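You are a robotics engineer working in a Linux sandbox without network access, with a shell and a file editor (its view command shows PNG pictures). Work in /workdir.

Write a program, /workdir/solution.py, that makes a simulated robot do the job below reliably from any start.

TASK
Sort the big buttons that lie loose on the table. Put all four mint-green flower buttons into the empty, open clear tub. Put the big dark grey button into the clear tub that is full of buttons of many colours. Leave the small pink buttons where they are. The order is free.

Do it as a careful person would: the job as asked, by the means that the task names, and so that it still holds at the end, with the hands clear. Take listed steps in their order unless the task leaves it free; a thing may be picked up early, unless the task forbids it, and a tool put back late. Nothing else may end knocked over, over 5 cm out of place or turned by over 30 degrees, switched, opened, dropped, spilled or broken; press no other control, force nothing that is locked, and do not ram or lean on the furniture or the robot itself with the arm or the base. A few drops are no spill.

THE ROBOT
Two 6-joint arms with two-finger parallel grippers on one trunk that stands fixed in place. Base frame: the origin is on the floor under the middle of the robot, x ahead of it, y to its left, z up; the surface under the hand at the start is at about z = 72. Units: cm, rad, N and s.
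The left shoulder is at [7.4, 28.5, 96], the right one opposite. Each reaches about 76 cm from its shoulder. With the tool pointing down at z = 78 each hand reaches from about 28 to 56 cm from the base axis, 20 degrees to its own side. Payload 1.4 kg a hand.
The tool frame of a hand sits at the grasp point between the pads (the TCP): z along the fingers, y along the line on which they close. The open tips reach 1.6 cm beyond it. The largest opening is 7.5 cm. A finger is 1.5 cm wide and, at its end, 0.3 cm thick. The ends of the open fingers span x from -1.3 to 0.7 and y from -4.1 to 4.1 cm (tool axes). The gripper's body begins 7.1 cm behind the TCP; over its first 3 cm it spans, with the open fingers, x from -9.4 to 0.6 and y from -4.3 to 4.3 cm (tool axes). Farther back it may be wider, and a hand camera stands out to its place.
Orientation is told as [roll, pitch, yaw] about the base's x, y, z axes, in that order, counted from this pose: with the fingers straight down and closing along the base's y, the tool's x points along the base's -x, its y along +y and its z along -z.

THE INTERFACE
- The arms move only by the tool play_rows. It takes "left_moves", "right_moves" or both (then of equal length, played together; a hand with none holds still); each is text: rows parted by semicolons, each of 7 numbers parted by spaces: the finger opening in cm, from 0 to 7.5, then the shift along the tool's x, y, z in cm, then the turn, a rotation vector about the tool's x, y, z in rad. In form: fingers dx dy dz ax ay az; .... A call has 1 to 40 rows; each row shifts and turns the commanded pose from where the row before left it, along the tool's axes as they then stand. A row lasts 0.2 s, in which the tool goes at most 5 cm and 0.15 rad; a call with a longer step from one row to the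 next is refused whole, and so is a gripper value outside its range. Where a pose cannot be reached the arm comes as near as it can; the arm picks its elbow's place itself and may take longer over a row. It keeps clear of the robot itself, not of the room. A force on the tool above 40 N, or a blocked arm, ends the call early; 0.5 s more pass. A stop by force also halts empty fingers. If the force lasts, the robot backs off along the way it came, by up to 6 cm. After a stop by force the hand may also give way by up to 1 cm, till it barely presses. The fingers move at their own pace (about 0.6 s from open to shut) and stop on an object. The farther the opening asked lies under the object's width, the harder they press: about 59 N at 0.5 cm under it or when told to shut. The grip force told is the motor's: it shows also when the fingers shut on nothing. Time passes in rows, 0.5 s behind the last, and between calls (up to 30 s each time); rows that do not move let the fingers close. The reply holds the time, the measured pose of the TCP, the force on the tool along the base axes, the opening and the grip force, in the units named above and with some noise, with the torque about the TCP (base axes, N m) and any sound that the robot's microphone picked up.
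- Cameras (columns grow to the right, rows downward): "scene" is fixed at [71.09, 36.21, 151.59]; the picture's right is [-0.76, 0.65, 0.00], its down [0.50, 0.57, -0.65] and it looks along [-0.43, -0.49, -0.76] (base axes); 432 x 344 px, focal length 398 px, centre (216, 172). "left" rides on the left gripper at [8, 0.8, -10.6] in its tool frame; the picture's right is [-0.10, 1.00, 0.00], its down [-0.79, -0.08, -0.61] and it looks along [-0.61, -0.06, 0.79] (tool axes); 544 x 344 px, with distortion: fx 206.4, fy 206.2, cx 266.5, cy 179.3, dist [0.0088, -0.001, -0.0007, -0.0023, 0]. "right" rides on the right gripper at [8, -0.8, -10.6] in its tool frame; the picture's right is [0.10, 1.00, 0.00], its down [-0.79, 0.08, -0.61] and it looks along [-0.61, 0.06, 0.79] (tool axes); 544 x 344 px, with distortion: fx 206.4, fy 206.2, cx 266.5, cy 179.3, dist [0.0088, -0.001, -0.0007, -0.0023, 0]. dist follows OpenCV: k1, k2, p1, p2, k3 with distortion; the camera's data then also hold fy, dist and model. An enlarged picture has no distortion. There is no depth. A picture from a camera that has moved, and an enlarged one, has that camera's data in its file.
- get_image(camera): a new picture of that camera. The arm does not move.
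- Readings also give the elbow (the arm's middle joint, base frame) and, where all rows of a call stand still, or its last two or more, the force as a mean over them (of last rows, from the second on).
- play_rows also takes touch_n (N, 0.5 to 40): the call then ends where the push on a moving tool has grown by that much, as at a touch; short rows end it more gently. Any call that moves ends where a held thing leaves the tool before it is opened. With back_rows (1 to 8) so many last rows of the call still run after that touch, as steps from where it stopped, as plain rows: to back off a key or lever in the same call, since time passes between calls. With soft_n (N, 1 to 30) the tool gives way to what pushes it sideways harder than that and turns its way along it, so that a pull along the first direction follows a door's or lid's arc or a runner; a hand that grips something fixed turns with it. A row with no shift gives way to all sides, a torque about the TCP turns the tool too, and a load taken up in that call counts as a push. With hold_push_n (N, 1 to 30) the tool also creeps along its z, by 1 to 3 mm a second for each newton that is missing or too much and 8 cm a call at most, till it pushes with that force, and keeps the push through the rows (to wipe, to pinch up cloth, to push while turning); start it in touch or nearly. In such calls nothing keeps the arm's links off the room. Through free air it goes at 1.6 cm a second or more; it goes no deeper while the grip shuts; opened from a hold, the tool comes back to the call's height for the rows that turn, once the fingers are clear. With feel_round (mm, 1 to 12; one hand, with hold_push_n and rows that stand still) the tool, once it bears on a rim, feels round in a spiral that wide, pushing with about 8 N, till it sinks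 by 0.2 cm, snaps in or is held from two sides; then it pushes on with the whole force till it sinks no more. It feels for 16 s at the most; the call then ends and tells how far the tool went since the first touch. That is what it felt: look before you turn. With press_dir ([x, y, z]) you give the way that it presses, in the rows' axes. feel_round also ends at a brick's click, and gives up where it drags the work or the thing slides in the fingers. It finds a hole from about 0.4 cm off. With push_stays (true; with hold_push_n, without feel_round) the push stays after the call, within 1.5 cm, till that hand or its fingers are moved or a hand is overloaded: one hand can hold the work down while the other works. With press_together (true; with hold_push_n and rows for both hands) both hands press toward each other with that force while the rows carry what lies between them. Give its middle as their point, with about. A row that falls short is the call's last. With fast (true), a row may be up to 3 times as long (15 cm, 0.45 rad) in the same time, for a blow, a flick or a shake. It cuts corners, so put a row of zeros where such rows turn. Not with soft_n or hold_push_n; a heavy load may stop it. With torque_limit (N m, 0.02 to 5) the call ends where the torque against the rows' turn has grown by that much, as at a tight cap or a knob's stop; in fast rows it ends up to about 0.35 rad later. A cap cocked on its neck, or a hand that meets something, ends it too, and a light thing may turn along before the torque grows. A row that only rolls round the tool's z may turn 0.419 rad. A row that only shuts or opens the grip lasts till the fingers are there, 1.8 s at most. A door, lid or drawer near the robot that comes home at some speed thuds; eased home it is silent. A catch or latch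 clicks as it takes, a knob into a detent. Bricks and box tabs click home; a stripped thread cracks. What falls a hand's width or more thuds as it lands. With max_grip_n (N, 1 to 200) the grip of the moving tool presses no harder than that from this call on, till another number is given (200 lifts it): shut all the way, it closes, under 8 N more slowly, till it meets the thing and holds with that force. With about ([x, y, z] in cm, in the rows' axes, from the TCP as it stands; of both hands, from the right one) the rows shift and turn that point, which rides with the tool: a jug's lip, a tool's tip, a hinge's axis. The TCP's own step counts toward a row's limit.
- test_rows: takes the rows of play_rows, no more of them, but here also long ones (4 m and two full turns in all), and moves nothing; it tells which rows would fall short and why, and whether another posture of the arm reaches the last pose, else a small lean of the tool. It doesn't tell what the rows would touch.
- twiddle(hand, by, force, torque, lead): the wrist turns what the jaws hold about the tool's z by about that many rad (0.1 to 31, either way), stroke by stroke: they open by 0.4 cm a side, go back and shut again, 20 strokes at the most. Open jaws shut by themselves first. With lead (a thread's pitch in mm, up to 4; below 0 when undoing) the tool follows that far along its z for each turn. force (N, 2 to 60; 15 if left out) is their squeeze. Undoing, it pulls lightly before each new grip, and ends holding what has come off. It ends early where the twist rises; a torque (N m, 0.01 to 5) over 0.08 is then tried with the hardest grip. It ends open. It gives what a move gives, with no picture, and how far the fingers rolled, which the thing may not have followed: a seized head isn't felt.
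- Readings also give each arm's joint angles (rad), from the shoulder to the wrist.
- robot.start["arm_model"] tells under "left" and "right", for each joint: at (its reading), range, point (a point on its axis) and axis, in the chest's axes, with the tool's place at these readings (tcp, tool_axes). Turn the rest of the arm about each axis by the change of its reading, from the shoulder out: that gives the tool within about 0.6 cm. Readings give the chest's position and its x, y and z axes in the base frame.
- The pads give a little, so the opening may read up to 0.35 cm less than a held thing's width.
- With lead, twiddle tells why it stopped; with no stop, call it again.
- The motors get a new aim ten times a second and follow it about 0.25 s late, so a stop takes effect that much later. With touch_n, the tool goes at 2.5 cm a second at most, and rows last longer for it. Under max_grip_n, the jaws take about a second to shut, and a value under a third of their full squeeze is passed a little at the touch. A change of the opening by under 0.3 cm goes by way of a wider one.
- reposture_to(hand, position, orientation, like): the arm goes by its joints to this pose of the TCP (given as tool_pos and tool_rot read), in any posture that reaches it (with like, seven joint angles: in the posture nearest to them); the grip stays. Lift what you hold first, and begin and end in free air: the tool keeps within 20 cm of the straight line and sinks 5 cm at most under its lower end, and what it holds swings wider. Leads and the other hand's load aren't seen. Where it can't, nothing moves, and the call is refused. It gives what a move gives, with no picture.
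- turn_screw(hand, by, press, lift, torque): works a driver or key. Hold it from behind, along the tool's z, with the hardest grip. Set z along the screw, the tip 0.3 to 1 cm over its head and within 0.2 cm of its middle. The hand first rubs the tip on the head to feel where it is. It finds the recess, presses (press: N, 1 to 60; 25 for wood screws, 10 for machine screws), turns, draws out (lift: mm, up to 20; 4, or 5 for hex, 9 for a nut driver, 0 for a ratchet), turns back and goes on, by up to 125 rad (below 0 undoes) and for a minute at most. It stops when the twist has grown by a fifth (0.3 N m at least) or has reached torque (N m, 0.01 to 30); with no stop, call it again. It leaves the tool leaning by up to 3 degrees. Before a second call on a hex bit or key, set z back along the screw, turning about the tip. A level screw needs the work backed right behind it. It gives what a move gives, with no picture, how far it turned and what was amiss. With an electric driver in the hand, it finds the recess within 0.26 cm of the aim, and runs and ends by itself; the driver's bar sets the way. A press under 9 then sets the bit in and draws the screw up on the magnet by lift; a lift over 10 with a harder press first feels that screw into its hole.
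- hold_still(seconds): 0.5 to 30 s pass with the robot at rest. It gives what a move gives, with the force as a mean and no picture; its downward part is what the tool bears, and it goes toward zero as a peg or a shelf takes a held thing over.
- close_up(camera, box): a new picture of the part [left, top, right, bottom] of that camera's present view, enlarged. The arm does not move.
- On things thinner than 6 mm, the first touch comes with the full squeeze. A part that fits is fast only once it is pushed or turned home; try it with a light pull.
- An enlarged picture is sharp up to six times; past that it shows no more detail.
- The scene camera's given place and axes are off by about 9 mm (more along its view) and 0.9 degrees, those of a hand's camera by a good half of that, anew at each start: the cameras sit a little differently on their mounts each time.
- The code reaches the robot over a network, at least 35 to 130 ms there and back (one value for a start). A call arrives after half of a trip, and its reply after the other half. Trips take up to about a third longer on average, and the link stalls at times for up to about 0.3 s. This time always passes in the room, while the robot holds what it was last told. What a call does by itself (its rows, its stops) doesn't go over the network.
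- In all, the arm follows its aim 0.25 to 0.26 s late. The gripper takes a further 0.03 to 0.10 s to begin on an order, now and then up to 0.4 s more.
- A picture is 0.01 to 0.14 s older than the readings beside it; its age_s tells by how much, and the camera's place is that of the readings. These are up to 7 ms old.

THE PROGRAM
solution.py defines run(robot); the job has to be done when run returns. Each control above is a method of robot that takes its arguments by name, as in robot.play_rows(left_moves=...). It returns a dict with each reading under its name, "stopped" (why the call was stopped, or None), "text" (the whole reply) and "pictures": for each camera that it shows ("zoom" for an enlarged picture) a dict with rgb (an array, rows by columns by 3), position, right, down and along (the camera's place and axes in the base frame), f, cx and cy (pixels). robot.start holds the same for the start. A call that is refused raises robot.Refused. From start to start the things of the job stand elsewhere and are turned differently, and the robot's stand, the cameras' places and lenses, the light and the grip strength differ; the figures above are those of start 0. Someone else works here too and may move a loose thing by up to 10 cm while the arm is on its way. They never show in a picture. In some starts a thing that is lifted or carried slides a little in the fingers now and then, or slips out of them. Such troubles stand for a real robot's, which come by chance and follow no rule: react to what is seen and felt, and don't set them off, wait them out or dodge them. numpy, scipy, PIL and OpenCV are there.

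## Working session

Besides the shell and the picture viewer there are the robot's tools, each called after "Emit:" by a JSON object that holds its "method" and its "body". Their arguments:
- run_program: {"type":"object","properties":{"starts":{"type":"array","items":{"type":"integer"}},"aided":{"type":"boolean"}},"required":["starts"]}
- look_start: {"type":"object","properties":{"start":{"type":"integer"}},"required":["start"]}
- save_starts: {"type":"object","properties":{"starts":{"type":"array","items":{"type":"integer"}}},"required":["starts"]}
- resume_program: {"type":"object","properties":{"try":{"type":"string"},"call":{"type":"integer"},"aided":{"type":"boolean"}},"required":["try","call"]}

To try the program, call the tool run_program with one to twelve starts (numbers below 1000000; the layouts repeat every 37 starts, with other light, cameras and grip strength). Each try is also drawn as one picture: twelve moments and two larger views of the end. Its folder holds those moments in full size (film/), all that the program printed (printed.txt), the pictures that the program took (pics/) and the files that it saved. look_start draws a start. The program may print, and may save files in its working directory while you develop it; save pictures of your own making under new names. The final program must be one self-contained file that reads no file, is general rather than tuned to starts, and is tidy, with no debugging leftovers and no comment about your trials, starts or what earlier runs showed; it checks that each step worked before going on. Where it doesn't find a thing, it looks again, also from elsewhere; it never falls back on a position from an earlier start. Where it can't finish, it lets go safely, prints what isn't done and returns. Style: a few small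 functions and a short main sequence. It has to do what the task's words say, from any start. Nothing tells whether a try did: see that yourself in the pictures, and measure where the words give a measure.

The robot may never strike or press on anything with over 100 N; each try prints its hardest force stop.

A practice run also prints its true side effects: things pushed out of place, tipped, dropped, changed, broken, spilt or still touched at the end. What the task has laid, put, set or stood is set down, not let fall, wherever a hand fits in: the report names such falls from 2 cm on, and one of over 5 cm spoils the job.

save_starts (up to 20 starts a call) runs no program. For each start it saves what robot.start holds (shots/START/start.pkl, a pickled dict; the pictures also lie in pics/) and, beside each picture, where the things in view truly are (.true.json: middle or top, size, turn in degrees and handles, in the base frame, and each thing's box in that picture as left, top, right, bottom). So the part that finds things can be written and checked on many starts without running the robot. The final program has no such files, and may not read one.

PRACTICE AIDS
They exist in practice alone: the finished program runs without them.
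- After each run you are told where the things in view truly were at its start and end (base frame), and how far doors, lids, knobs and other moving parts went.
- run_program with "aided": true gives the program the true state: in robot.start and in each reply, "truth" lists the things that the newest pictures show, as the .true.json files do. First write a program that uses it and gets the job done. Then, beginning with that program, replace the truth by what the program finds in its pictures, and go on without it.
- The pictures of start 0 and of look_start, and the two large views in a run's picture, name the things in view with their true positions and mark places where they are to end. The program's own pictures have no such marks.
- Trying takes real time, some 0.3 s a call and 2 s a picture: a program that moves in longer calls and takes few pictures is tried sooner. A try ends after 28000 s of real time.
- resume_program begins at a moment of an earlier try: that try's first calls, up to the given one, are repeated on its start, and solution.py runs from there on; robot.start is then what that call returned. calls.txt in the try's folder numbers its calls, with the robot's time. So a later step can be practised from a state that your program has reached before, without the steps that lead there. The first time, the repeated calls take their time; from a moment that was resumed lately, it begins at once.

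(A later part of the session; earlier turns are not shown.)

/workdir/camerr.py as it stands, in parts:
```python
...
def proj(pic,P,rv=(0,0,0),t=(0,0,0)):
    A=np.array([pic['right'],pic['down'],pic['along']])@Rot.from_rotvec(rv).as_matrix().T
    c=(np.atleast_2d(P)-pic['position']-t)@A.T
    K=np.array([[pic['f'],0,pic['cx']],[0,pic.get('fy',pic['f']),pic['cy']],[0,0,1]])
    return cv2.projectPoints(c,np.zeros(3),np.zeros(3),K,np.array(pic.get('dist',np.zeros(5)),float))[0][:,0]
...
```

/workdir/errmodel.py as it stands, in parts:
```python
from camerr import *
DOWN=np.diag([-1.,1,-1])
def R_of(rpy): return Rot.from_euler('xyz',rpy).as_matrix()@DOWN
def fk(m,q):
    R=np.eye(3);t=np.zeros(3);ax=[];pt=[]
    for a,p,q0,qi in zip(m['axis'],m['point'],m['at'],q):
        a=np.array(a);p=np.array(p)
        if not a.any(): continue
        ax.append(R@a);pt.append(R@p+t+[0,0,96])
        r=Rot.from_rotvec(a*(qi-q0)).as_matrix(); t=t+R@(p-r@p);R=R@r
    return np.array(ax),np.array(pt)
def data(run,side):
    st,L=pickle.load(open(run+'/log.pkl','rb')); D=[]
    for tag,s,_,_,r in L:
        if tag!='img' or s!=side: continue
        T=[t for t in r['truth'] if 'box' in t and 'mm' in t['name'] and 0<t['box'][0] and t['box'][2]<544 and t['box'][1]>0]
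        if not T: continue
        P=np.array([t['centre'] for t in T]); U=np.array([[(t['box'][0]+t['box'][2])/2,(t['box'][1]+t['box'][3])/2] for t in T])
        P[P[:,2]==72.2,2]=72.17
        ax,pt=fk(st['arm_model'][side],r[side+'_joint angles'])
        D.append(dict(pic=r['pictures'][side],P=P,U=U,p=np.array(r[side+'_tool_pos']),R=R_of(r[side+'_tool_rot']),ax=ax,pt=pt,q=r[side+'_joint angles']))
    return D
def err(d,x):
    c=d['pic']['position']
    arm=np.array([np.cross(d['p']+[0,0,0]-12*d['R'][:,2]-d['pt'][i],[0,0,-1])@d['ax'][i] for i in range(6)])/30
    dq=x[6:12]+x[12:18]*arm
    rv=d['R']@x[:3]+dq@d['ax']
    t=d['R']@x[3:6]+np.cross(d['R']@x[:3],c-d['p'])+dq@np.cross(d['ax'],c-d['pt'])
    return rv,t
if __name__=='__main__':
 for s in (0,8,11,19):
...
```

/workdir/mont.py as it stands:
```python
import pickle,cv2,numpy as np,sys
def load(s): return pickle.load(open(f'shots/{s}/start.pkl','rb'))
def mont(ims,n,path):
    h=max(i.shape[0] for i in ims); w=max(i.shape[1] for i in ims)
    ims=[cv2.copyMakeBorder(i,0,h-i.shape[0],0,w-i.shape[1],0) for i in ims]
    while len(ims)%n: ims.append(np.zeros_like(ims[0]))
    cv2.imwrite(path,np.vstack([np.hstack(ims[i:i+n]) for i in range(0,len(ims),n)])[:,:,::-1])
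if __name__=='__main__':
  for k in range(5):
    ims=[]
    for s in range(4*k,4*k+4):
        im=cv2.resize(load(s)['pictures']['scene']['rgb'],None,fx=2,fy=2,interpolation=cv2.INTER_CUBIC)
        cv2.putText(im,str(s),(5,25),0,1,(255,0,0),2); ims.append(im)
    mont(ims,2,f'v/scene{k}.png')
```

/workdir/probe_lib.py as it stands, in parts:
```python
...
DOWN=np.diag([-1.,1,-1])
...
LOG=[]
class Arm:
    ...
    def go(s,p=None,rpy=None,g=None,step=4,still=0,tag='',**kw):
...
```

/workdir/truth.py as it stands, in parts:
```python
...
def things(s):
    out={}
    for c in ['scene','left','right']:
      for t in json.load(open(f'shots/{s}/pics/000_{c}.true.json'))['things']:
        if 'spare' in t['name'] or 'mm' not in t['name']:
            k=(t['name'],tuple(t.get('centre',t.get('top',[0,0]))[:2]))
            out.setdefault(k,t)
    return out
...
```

View /workdir/v/a.png

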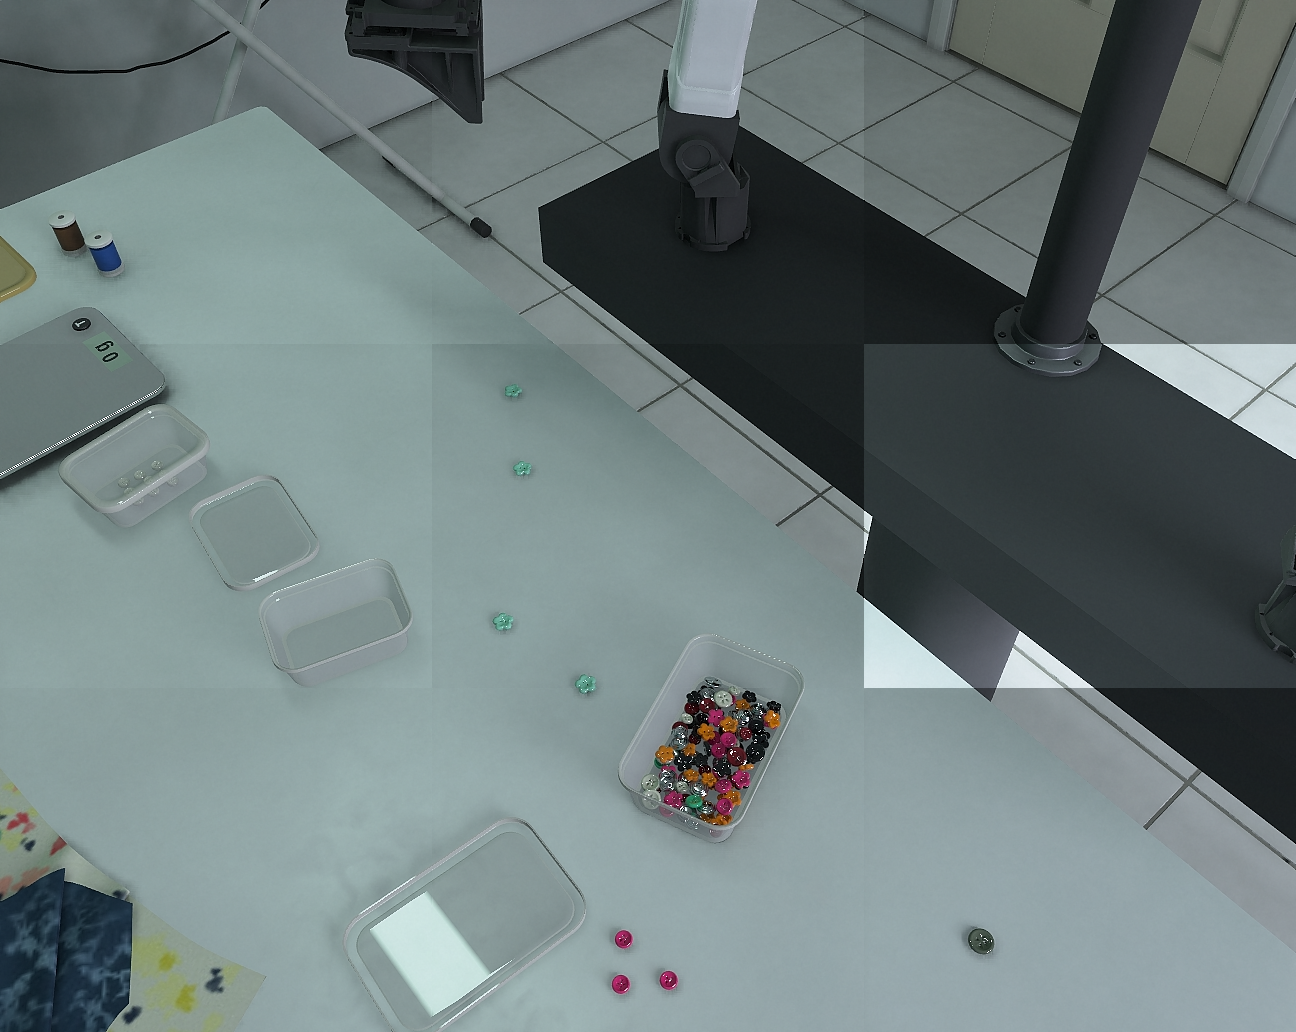

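View /workdir/v/b.png

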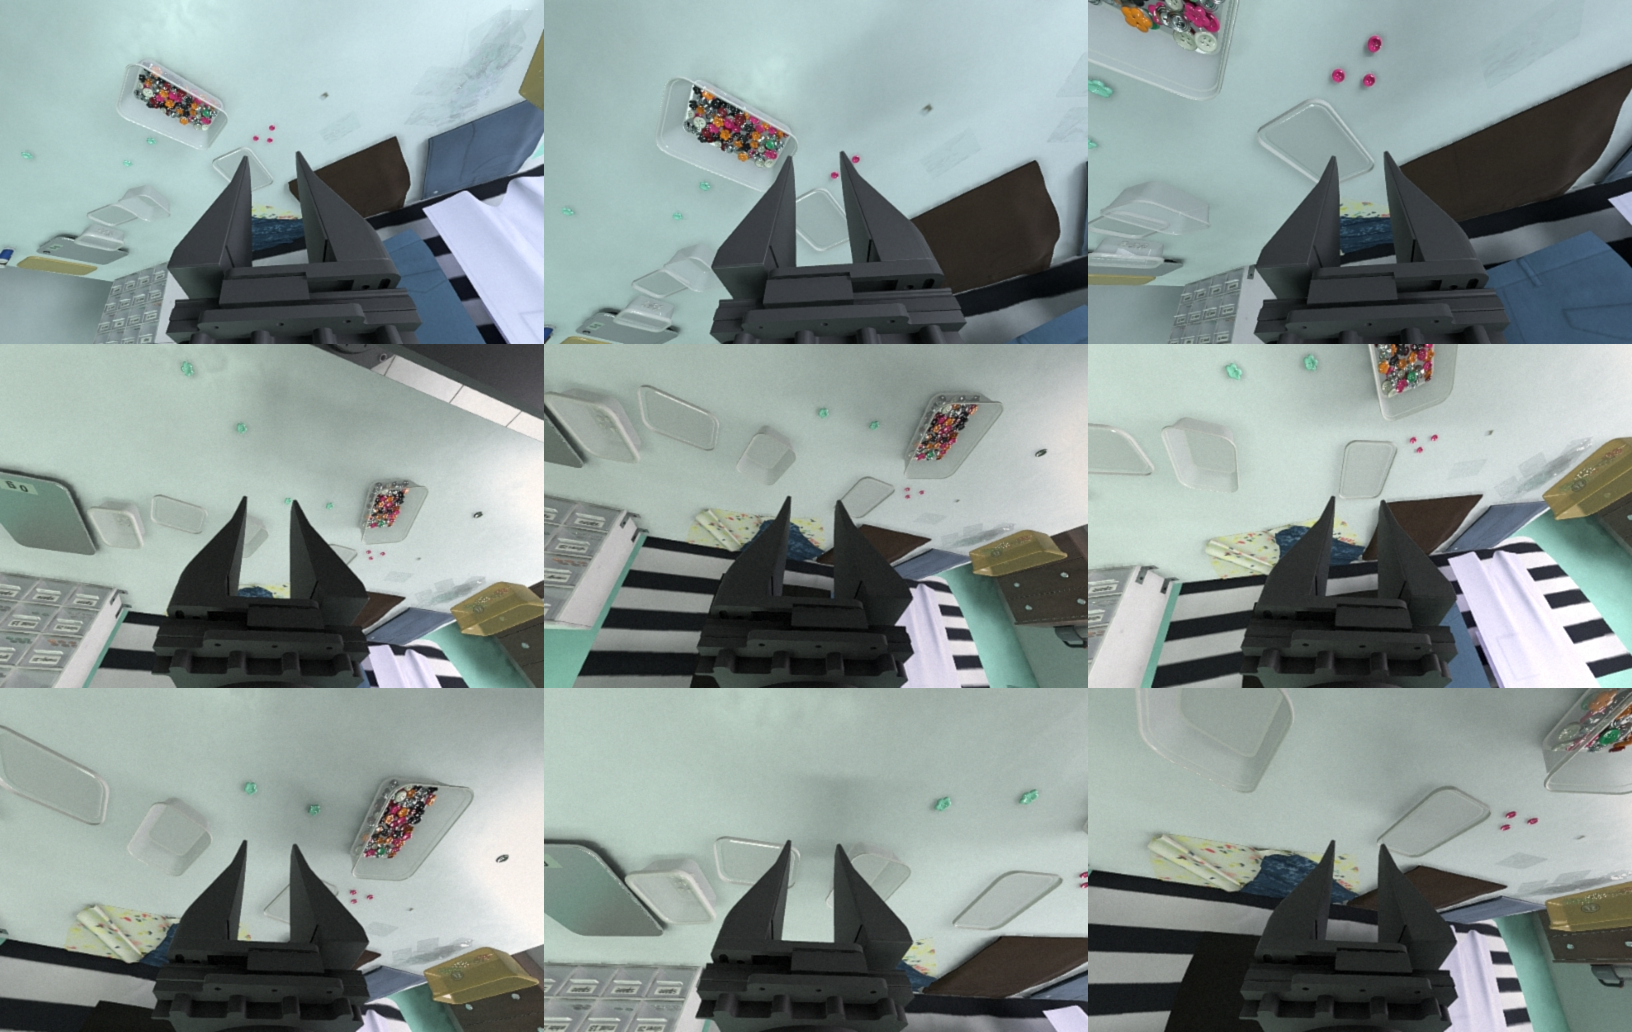

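```bash
cd /workdir; cat > vis.py <<'E'
import numpy as np, cv2
from scipy.spatial.transform import Rotation as Rot
TABLE=72.
class View:
    def __init__(s,pic):
        s.rgb=np.ascontiguousarray(pic['rgb']); s.pos=np.array(pic['position'],float)
        s.axes=np.array([pic['right'],pic['down'],pic['along']],float)
        s.K=np.array([[pic['f'],0,pic['cx']],[0,pic.get('fy',pic['f']),pic['cy']],[0,0,1]])
        if 'dist' in pic: 
            m=cv2.initUndistortRectifyMap(s.K,np.array(pic['dist'],float),None,s.K,s.rgb.shape[1::-1],cv2.CV_32FC1)
            s.rgb=cv2.remap(s.rgb,*m,cv2.INTER_CUBIC,borderMode=cv2.BORDER_REPLICATE)
    def pixel(s,P):
        c=(np.asarray(P)-s.pos)@(s.K@s.axes).T
        return c[...,:2]/np.maximum(c[...,2:],1e-3)
    def point(s,uv,z):
        d=s.axes.T@np.linalg.solve(s.K,[*uv,1]); return s.pos+d*(z-s.pos[2])/d[2]
    def plan(s,lo,hi,z,res):
        X,Y=np.meshgrid(np.arange(lo[0],hi[0],res),np.arange(lo[1],hi[1],res))
        uv=s.pixel(np.dstack([X,Y,np.full_like(X,z)])).astype(np.float32)
        h,w=s.rgb.shape[:2]
        seen=(uv>=0).all(2)&(uv[...,0]<=w-1)&(uv[...,1]<=h-1)
        return cv2.remap(s.rgb,np.clip(uv,-w,2*w),None,cv2.INTER_LINEAR,borderMode=cv2.BORDER_REFLECT),seen
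def buttons(v,lo=(8,-62),hi=(72,50),res=.1,z=TABLE+.2,dbg=False):
    im,seen=v.plan(lo,hi,z,res)
    L=np.log(im+8.,dtype=np.float32); d=L-np.log(cv2.medianBlur(im,int(6/res)|1)+8.,dtype=np.float32)
    d=cv2.GaussianBlur(d,(0,0),.08/res)
    green=d[...,1]-d[...,0]; dark=-d.mean(2)
    odd=(np.abs(green)>.15)|(dark>.5)|(np.abs(d[...,1]-d[...,2])>.2)
    out=[]
    for kind,f,thr,amin,amax in(('mint',green,.07,.9,3.4),('pink',-green,.25,.4,2),('grey',dark-2*np.maximum(0,np.abs(green)-.1),.35,1.3,4.2)):
        k=cv2.getStructuringElement(cv2.MORPH_ELLIPSE,(int(.45/res)|1,)*2)
        m=cv2.morphologyEx(cv2.morphologyEx(np.uint8((f>thr)&seen),cv2.MORPH_CLOSE,k),cv2.MORPH_OPEN,k)
        n,lab,st,_=cv2.connectedComponentsWithStats(m)
        for i in range(1,n):
            if not amin<st[i,4]*res*res<amax*2.5: continue
            x,y,w,h,_=st[i]; p=int(1.2/res); x0,y0=max(0,x-p),max(0,y-p); sl=np.s_[y0:y+h+p,x0:x+w+p]
            b=lab[sl]==i; pk=np.percentile(f[sl][b],75)
            c=np.argwhere(b&(f[sl]>pk*.5))[:,::-1]
            hull=cv2.convexHull(c); M=cv2.moments(hull)
            if M['m00']==0: continue
            ar=M['m00']*res*res; cen=np.array([M['m10'],M['m01']])/M['m00']
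            ev=np.linalg.eigvalsh([[M['mu20'],M['mu11']],[M['mu11'],M['mu02']]]); el=np.sqrt(ev[1]/ev[0])
            yy,xx=np.indices(b.shape); r=np.hypot(xx-cen[0],yy-cen[1])*res; ring=(r>1.3)&(r<2)
            if amin<ar<amax and el<1.6 and seen[sl][r<1.1].all():
                out.append(dict(kind=kind,xy=(cen+[x0,y0])*res+lo,area=ar,el=el,pk=pk,odd=odd[sl][ring].mean(),col=np.median(d[sl][b],0)))
    return out
E
python3 - <<'E'
import re
s=open('/workdir/errmodel.py').read()
a=s.index("        T=[t for t in r['truth']"); b=s.index("        ax,pt=fk(")
s=s[:a]+'''        v=View(r['pictures'][side]); P=[];U=[]
        for b in buttons(v,res=.15):
            if b['odd']>.1 or np.linalg.norm(v.pos[:2]-b['xy'])>1.6*(v.pos[2]-72): continue
            P.append(b['kind']);U.append(v.pixel([*b['xy'],72.2]))
        if not P: continue
        r['pictures'][side].pop('dist');U=np.array(U)
'''+s[b:]
s=s.replace('from camerr import *','from camerr import *\nfrom vis import *')
s=s[:s.index("if __name__")]+'''
def marks(run,s):
    st,L=pickle.load(open(run+'/log.pkl','rb'))
    import truth
    TT=np.array([k[1] for k in truth.things(s) if 'spare' in k[0]])
    B=[b for b in buttons(View(st['pictures']['scene'])) if b['odd']<.1]
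    Z=[b for l in L if l[0]=='tile' for b in buttons(View(l[4]['pictures']['zoom'])) if b['odd']<.1]
    B=Z+[b for b in B if min(np.linalg.norm(b['xy']-z['xy']) for z in Z)>1]
    X=np.array([b['xy'] for b in B]); big=np.array([b['kind']!='pink' for b in B])
    i=np.linalg.norm(X[big][None]-TT[:,None],axis=2).argmin(1)
    A,inl=cv2.estimateAffine2D(X[big][i],TT,ransacReprojThreshold=.5); Y=X@A[:,:2].T+A[:,2]
    print('marks',len(B),inl.sum(),np.linalg.norm(Y[big][i]-TT,axis=1))
    return [(b['kind'],np.r_[y,72.2]) for b,y in zip(B,Y)]
def assoc(D,M,x,gate):
    E=[]
    for d in D:
        pr=proj(d['pic'],np.array([m[1] for m in M]),*err(d,x));P=[];U=[]
        for k,u in zip(d['P'],d['U']):
            e=np.linalg.norm(pr-u,axis=1)+1e3*np.array([m[0]!=k for m in M])
            if e.min()<gate: P.append(M[e.argmin()][1]);U.append(u)
        if P: E.append({**d,'P':np.array(P),'U':np.array(U)})
    return E
if __name__=='__main__':
 ALL={}
 for s in (0,8,11,19):
  M=marks(f'runs/004_start{s}',s)
  for side in('left','right'):
    D0=data(f'runs/004_start{s}',side)
    x=np.zeros(18)
    def solve(D,sig,**kw):
        sig=np.array(sig)
        f=lambda x:np.r_[np.concatenate([(proj(d['pic'],d['P'],*err(d,x*sig))-d['U']).ravel() for d in D]),x]
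        r=least_squares(f,np.zeros(18),**kw); return r.x*sig,np.std(r.fun[:-18])
    for gate in(35,20,10,6):
        D=assoc(D0,M,x,gate); x,_=solve(D,[.1]*3+[1]*3+[.05]*6+[.03]*6,loss='soft_l1')
    ALL[s,side]=D
    for name,sig in [('rigid',[.1]*3+[1]*3+[1e-6]*12),('joint',[.007]*3+[.3]*3+[.05]*6+[1e-6]*6),('j+sag',[.007]*3+[.3]*3+[.05]*6+[.03]*6),('all',[.1]*3+[1]*3+[.05]*6+[.03]*6)]:
        x,e=solve(D,sig)
        print(s,side,sum(len(d['P']) for d in D),name,'%.2f'%e,np.degrees(x[:3]),x[3:6],np.degrees(x[6:12]) if name!='rigid' else '',np.degrees(x[13:16]) if sig[-1]>1e-3 else '')
 pickle.dump(ALL,open('assoc.pkl','wb'))
'''
open('/workdir/errmodel.py','w').write(s)
E
time python3 errmodel.py
```

```text
marks 9 5 [0.1  0.13 0.02 0.02 0.03]
0 left 62 rigid 4.09 [-3.49  0.66  5.85] [0.19 0.   0.56]  
0 left 62 joint 1.69 [-0.72  0.34  0.28] [-0.37 -0.69  0.31] [ 0.4   1.23 -2.56  3.54  2.43 -5.71] 
0 left 62 j+sag 1.54 [-1.07 -0.35  0.27] [-0.09 -0.71 -0.19] [ 0.26  4.71 -4.24  4.17  2.06 -5.78] [-1.49  0.05  0.28]
0 left 62 all 1.51 [-1.38 -0.53  7.1 ] [-0.08 -0.29 -0.35] [ 0.11  5.37 -4.53  4.18  1.84  0.94] [-1.72  0.12 -0.14]
0 right 68 rigid 5.06 [-3.21 -2.09  1.49] [-0.5  -0.67 -0.49]  
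0 right 68 joint 1.23 [-0.26 -1.25  0.07] [ 0.46 -0.26 -0.7 ] [ 0.28 -0.86  1.3  -3.21 -0.4   1.68] 
0 right 68 j+sag 1.00 [-0.19 -0.54  0.07] [ 0.15 -0.15  0.24] [ 0.37 -5.44  3.11 -2.71 -0.18  1.7 ] [ 2.04 -0.9   1.9 ]
0 right 68 all 1.00 [-0.24 -0.71  2.04] [ 0.18 -0.01  0.34] [ 0.4  -5.37  2.84 -2.43 -0.14 -0.25] [ 2.   -0.85  2.  ]
marks 14 5 [0.05 0.05 0.06 0.03 0.01]
8 left 64 rigid 7.43 [-3.6  -0.2   3.88] [1.15 0.77 0.9 ]  
8 left 64 joint 2.12 [0.15 0.55 0.  ] [-0.56  0.63  0.05] [-0.2   2.68 -2.57  3.96  2.04 -4.23] 
8 left 64 j+sag 1.90 [0.11 0.15 0.01] [-0.17  0.61  0.38] [-0.29  3.87 -3.93  4.83  1.94 -4.31] [-0.99  0.72  3.59]
8 left 64 all 1.90 [0.19 0.22 3.43] [-0.17  0.9   0.51] [-0.26  3.44 -3.77  4.92  1.99 -0.88] [-0.84  0.61  3.98]
8 right 49 rigid 5.14 [ 0.2   1.22 -1.67] [ 0.52 -0.65 -0.07]  
8 right 49 joint 1.80 [-0.04  0.45 -0.08] [-0.32  0.23 -0.52] [-1.85  2.99 -2.48  3.09 -0.64 -2.26] 
8 right 49 j+sag 1.52 [ 0.1  -0.42 -0.08] [-0.08  0.23 -0.7 ] [-1.62  6.26 -2.44  5.99 -0.36 -2.12] [-1.19 -4.52  4.72]
8 right 49 all 1.50 [ 0.16 -0.78 -2.08] [-0.06  0.09 -1.2 ] [-1.58  7.72 -2.87  5.66 -0.31 -0.09] [-1.72 -4.16  3.76]
marks 7 5 [0.01 0.06 0.08 0.07 0.08]
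11 left 55 rigid 5.34 [ 0.2   0.37 -0.64] [1.11 0.96 0.3 ]  
11 left 55 joint 1.77 [ 0.41 -0.29 -0.11] [ 0.18  0.63 -0.32] [-1.33  1.96 -3.4   4.91 -0.84 -0.45] 
11 left 55 j+sag 1.66 [ 0.33 -0.71 -0.1 ] [ 0.38  0.62 -0.35] [-1.29  3.74 -3.95  6.04 -0.85 -0.37] [-0.81 -1.06  3.12]
11 left 55 all 1.65 [ 0.48 -1.07 -1.05] [ 0.41  0.62 -0.55] [-1.2   4.64 -4.44  6.09 -0.76 -1.27] [-1.17 -0.79  2.37]
11 right 54 rigid 5.10 [ 2.3   1.29 -0.51] [ 1.43 -0.94 -0.66]  
11 right 54 joint 1.99 [0.42 0.32 0.02] [ 0.67 -0.38 -0.77] [-0.49  2.2  -4.27  5.64  1.23 -0.97] 
11 right 54 j+sag 1.73 [ 0.48 -0.86  0.03] [ 0.96 -0.4  -0.93] [-0.52  5.52 -6.03  6.95  1.11 -1.01] [-1.69  0.11  2.66]
11 right 54 all 1.69 [ 0.55 -1.38 -0.61] [ 1.07 -0.49 -1.35] [-0.51  7.2  -6.68  6.75  1.03 -0.36] [-2.39  0.47  1.54]
marks 15 4 [0.   0.   5.66 0.   0.  ]
19 left 25 rigid 3.70 [-1.68  0.82  3.14] [ 0.36  0.73 -0.44]  
19 left 25 joint 1.30 [ 0.35 -0.13 -0.02] [-0.08  0.62 -0.5 ] [-0.88  3.39 -2.99  2.69  0.27 -3.62] 
19 left 25 j+sag 1.28 [ 0.29 -0.09 -0.02] [-0.01  0.65 -0.45] [-0.86  3.6  -2.51  3.    0.21 -3.64] [-0.12 -1.15  1.11]
19 left 25 all 1.24 [ 0.53 -0.21  2.06] [-0.03  1.   -0.85] [-0.63  4.7  -2.45  2.3   0.3  -1.37] [-0.6  -0.9  -0.05]
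19 right 27 rigid 1.43 [-1.1  -0.22  2.58] [ 0.46  0.5  -0.22]  
19 right 27 joint 0.60 [-0.22  0.04 -0.02] [ 0.81  0.5  -0.7 ] [-0.37  0.27  0.25 -1.09 -0.49  2.1 ] 
19 right 27 j+sag 0.50 [-0.22  0.22 -0.03] [ 0.64  0.52 -0.41] [-0.36 -1.51  1.29 -0.82 -0.45  2.05] [ 1.   -1.09  0.09]
19 right 27 all 0.46 [-0.16  0.4   1.42] [ 0.68  0.66 -0.75] [-0.4  -0.91  1.19 -1.34 -0.46  0.6 ] [ 0.77 -0.71 -0.07]
real	1m1.252s
user	0m58.010s
sys	0m1.520s
```

```bash
cd /workdir; cp probe_lib.py solution.py; cat vis.py >> solution.py; cat >> solution.py <<'E'
def run(robot):
    A={s:Arm(robot,s) for s in('left','right')}
    A['left'].go([22,42,100],[0,0,.6])
    sc=View(robot.start['pictures']['scene']); R=A['right']
    p=np.array([45,-20,85.]); d=(p+[-2,0,3]-sc.pos); d/=np.linalg.norm(d)
    z=np.array([0,0,-1.]);z-=d*(d@z);z/=np.linalg.norm(z)
    for g,turn in((0,0),(2,0),(0,np.pi/2),(0,-np.pi/2)):
        M=np.c_[d,np.cross(z,d),z]@Rot.from_euler('z',turn).as_matrix()
        R.go(p,Rot.from_matrix(M@DOWN).as_euler('xyz'),g=g,still=2)
        u=sc.pixel(p-3*z-2*M[:,0]); r=robot.close_up(camera='scene',box=[u[0]-60,u[1]-48,u[0]+60,u[1]+48]); LOG.append(('f',turn,R.p,R.R,r))
    for s in A:
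      for g in (0,1.6,3.2,5,7.5):
        A[s].go(g=g,still=1)
        r=robot.close_up(camera=s,box=[190,105,350,206]); LOG.append(('tip',s,A[s].r,None,r))
    pickle.dump((robot.start,LOG),open('log.pkl','wb'))
E
```

```text
(no output)
```

Emit:
{"method": "run_program", "body": {"starts": [3], "aided": true}}

```text
start 3: the program ran to its end; ended at 30 s after 29 calls; force stops 0; side effects: none; picture: runs/005_start3/film.png
truly, at the start (base frame, cm): 18 mm spare flower button middle [46.9, -18.6, 72.2], turned -124.0 degrees; sorting tub middle [32.7, -28.4, 74.0], turned 158.0 degrees; 18 mm spare flower button middle [30.9, -6.0, 72.2], turned 120.0 degrees; 18 mm spare flower button middle [25.2, -7.7, 72.2], turned -76.0 degrees; 18 mm spare flower button middle [29.1, -44.1, 72.2], turned 118.0 degrees; 18 mm spare button middle [28.3, 17.1, 72.2], turned 87.0 degrees; mixed button tub top [42.2, 1.3, 72.2], turned -26.0 degrees; 15 mm flower button middle [37.5, -1.2, 73.1], turned 11.0 degrees; 12.5 mm flower button middle [37.2, -2.7, 72.7], turned 55.0 degrees; 15 mm flower button middle [38.6, 0.6, 72.7], turned 16.0 degrees; 15 mm button middle [38.9, 1.5, 72.8], turned 170.0 degrees; 12.5 mm button middle [38.7, -0.8, 72.7], turned -18.0 degrees; 12.5 mm domed button middle [38.5, -2.5, 72.5], turned -126.0 degrees; 12.5 mm domed button middle [39.5, -1.8, 72.8], turned -160.0 degrees; 12.5 mm flower button middle [39.7, 2.7, 72.8], turned 135.0 degrees; 12.5 mm flower button middle [39.1, -3.6, 72.6], turned 3.0 degrees
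truly, at the end (base frame, cm): 18 mm spare flower button middle [46.9, -18.6, 72.2], turned -124.0 degrees; sorting tub middle [32.7, -28.4, 74.0], turned 158.0 degrees; 18 mm spare flower button middle [30.9, -6.0, 72.2], turned 120.0 degrees; 18 mm spare flower button middle [25.2, -7.7, 72.2], turned -76.0 degrees; 18 mm spare flower button middle [29.1, -44.1, 72.2], turned 118.0 degrees; 18 mm spare button middle [28.3, 17.1, 72.2], turned 87.0 degrees; mixed button tub top [42.2, 1.3, 72.2], turned -26.0 degrees; 15 mm domed button middle [42.0, -4.9, 72.5], turned 41.0 degrees; 15 mm domed button middle [42.3, -3.6, 72.7], turned 151.0 degrees; 15 mm button middle [41.2, -3.2, 72.8], turned 115.0 degrees; 12.5 mm button middle [42.5, -2.6, 72.8], turned 13.0 degrees; 12.5 mm flower button middle [39.1, -3.6, 72.6], turned 3.0 degrees; 10 mm button middle [44.1, -1.4, 72.9], turned -73.0 degrees; 15 mm flower button middle [41.8, -1.5, 72.8], turned 169.0 degrees; 12.5 mm domed button middle [38.5, -2.5, 72.5], turned -126.0 degrees; 12.5 mm domed button middle [39.5, -1.8, 72.8], turned -160.0 degrees
```

```bash
cd /workdir; python3 -c "
from mont import *
from vis import *
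import glob
st,L=pickle.load(open(glob.glob('runs/*_start3/log.pkl')[0],'rb'))
ims=[]
for t,turn,p,R,r in L:
  if t=='f':
    v=View(r['pictures']['zoom']); a,z=np.meshgrid(np.arange(-10,6,.03),np.arange(-9,4,.03))
    uv=v.pixel(p+a[...,None]*R[:,1 if turn==0 else 0]+z[...,None]*R[:,2]).astype('f4')
    im=cv2.remap(v.rgb,uv,None,1); im=np.uint8(255*(im/255)**.6)
    for i in range(-10,6): x=int((i+10)/.03); im[::3,x]=(255,0,0); cv2.putText(im,str(i),(x,425),0,.35,(255,0,0))
    for i in range(-9,4): y=int((i+9)/.03); im[y,::3]=(255,0,0); cv2.putText(im,str(i),(0,y),0,.35,(255,0,0))
    ims.append(im)
ims+=[l[4]['pictures']['zoom']['rgb'] for l in L if l[0]=='tip'][2:5:2]
mont(ims,3,'v/a.png')
"
```

```text
(no output)
```

View /workdir/v/a.png

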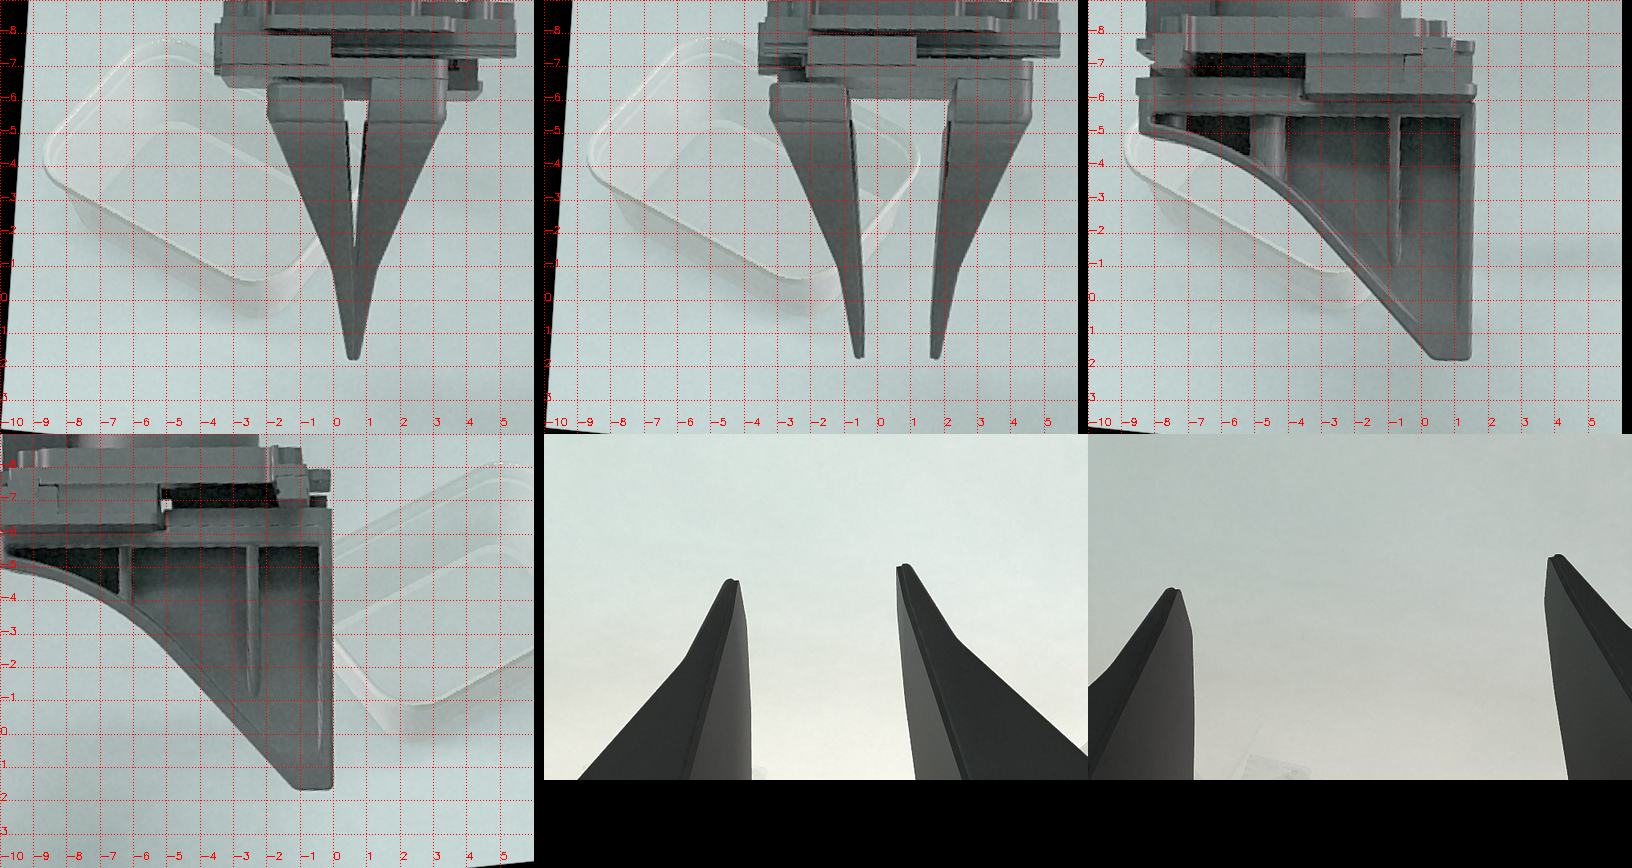

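```bash
cd /workdir; cp vis.py vis_old.py; sed -i 's/from vis import/from vis_old import/' errmodel.py; cat > tubgeo.py <<'E'
from mont import *
from vis_old import *
from scipy.optimize import minimize
from scipy.ndimage import map_coordinates
def loop(L,W,r,n=160):
    P=[];N=[]
    for k,(sx,sy) in enumerate(((1,1),(-1,1),(-1,-1),(1,-1))):
        for a in np.linspace(0,np.pi/2,8)+k*np.pi/2: P.append([sx*(L/2-r)+r*np.cos(a),sy*(W/2-r)+r*np.sin(a)])
    P=np.array(P+P[:1]); s=np.r_[0,np.cumsum(np.linalg.norm(np.diff(P,axis=0),axis=1))]; t=np.linspace(0,s[-1],n,endpoint=False)
    return np.c_[np.interp(t,s,P[:,0]),np.interp(t,s,P[:,1])]
def rect(v,c,yaw,z):
    a,b=np.meshgrid(np.arange(-9,9,.035),np.arange(-7,7,.035)); R=Rot.from_euler('z',yaw,degrees=True).as_matrix()
    uv=v.pixel(np.array([*c,z])+a[...,None]*R[:,1]+b[...,None]*R[:,0]).astype('f4')
    im=cv2.remap(v.rgb,uv,None,2).astype(float); m=np.median(im,(0,1)); im=np.uint8(np.clip((im-m)*3+140,0,255))
    for i in range(-8,9): x=int((i+9)/.035); im[::6,x]=(255,0,0); cv2.putText(im,str(i),(x,395),0,.35,(255,0,0))
    for i in range(-6,7): y=int((i+7)/.035); im[y,::6]=(255,0,0); cv2.putText(im,str(i),(0,y),0,.35,(255,0,0))
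    return im
st,L=pickle.load(open('runs/005_start3/log.pkl','rb'))
v=View([l for l in L if l[0]=='f'][0][4]['pictures']['zoom'])
ims=[rect(v,(32.7,-28.4),158,76),rect(v,(32.7,-28.4),158,72.1)]
st,L=pickle.load(open('runs/004_start0/log.pkl','rb'))
T=[View(l[4]['pictures']['zoom']) for l in L if l[0]=='tile']
ims+=[rect(T[1],(53.5,-22.4),-106,72.1),rect(T[1],(58,-49),-82,76),rect(T[1],(53.5,-37.5),-6,72.5)]
ims+=[rect(View(load(11)['pictures']['scene']),(46.4,6.7),22,76.6)]
mont(ims,3,'v/a.png')
E
python3 tubgeo.py
```

```text
(no output)
```

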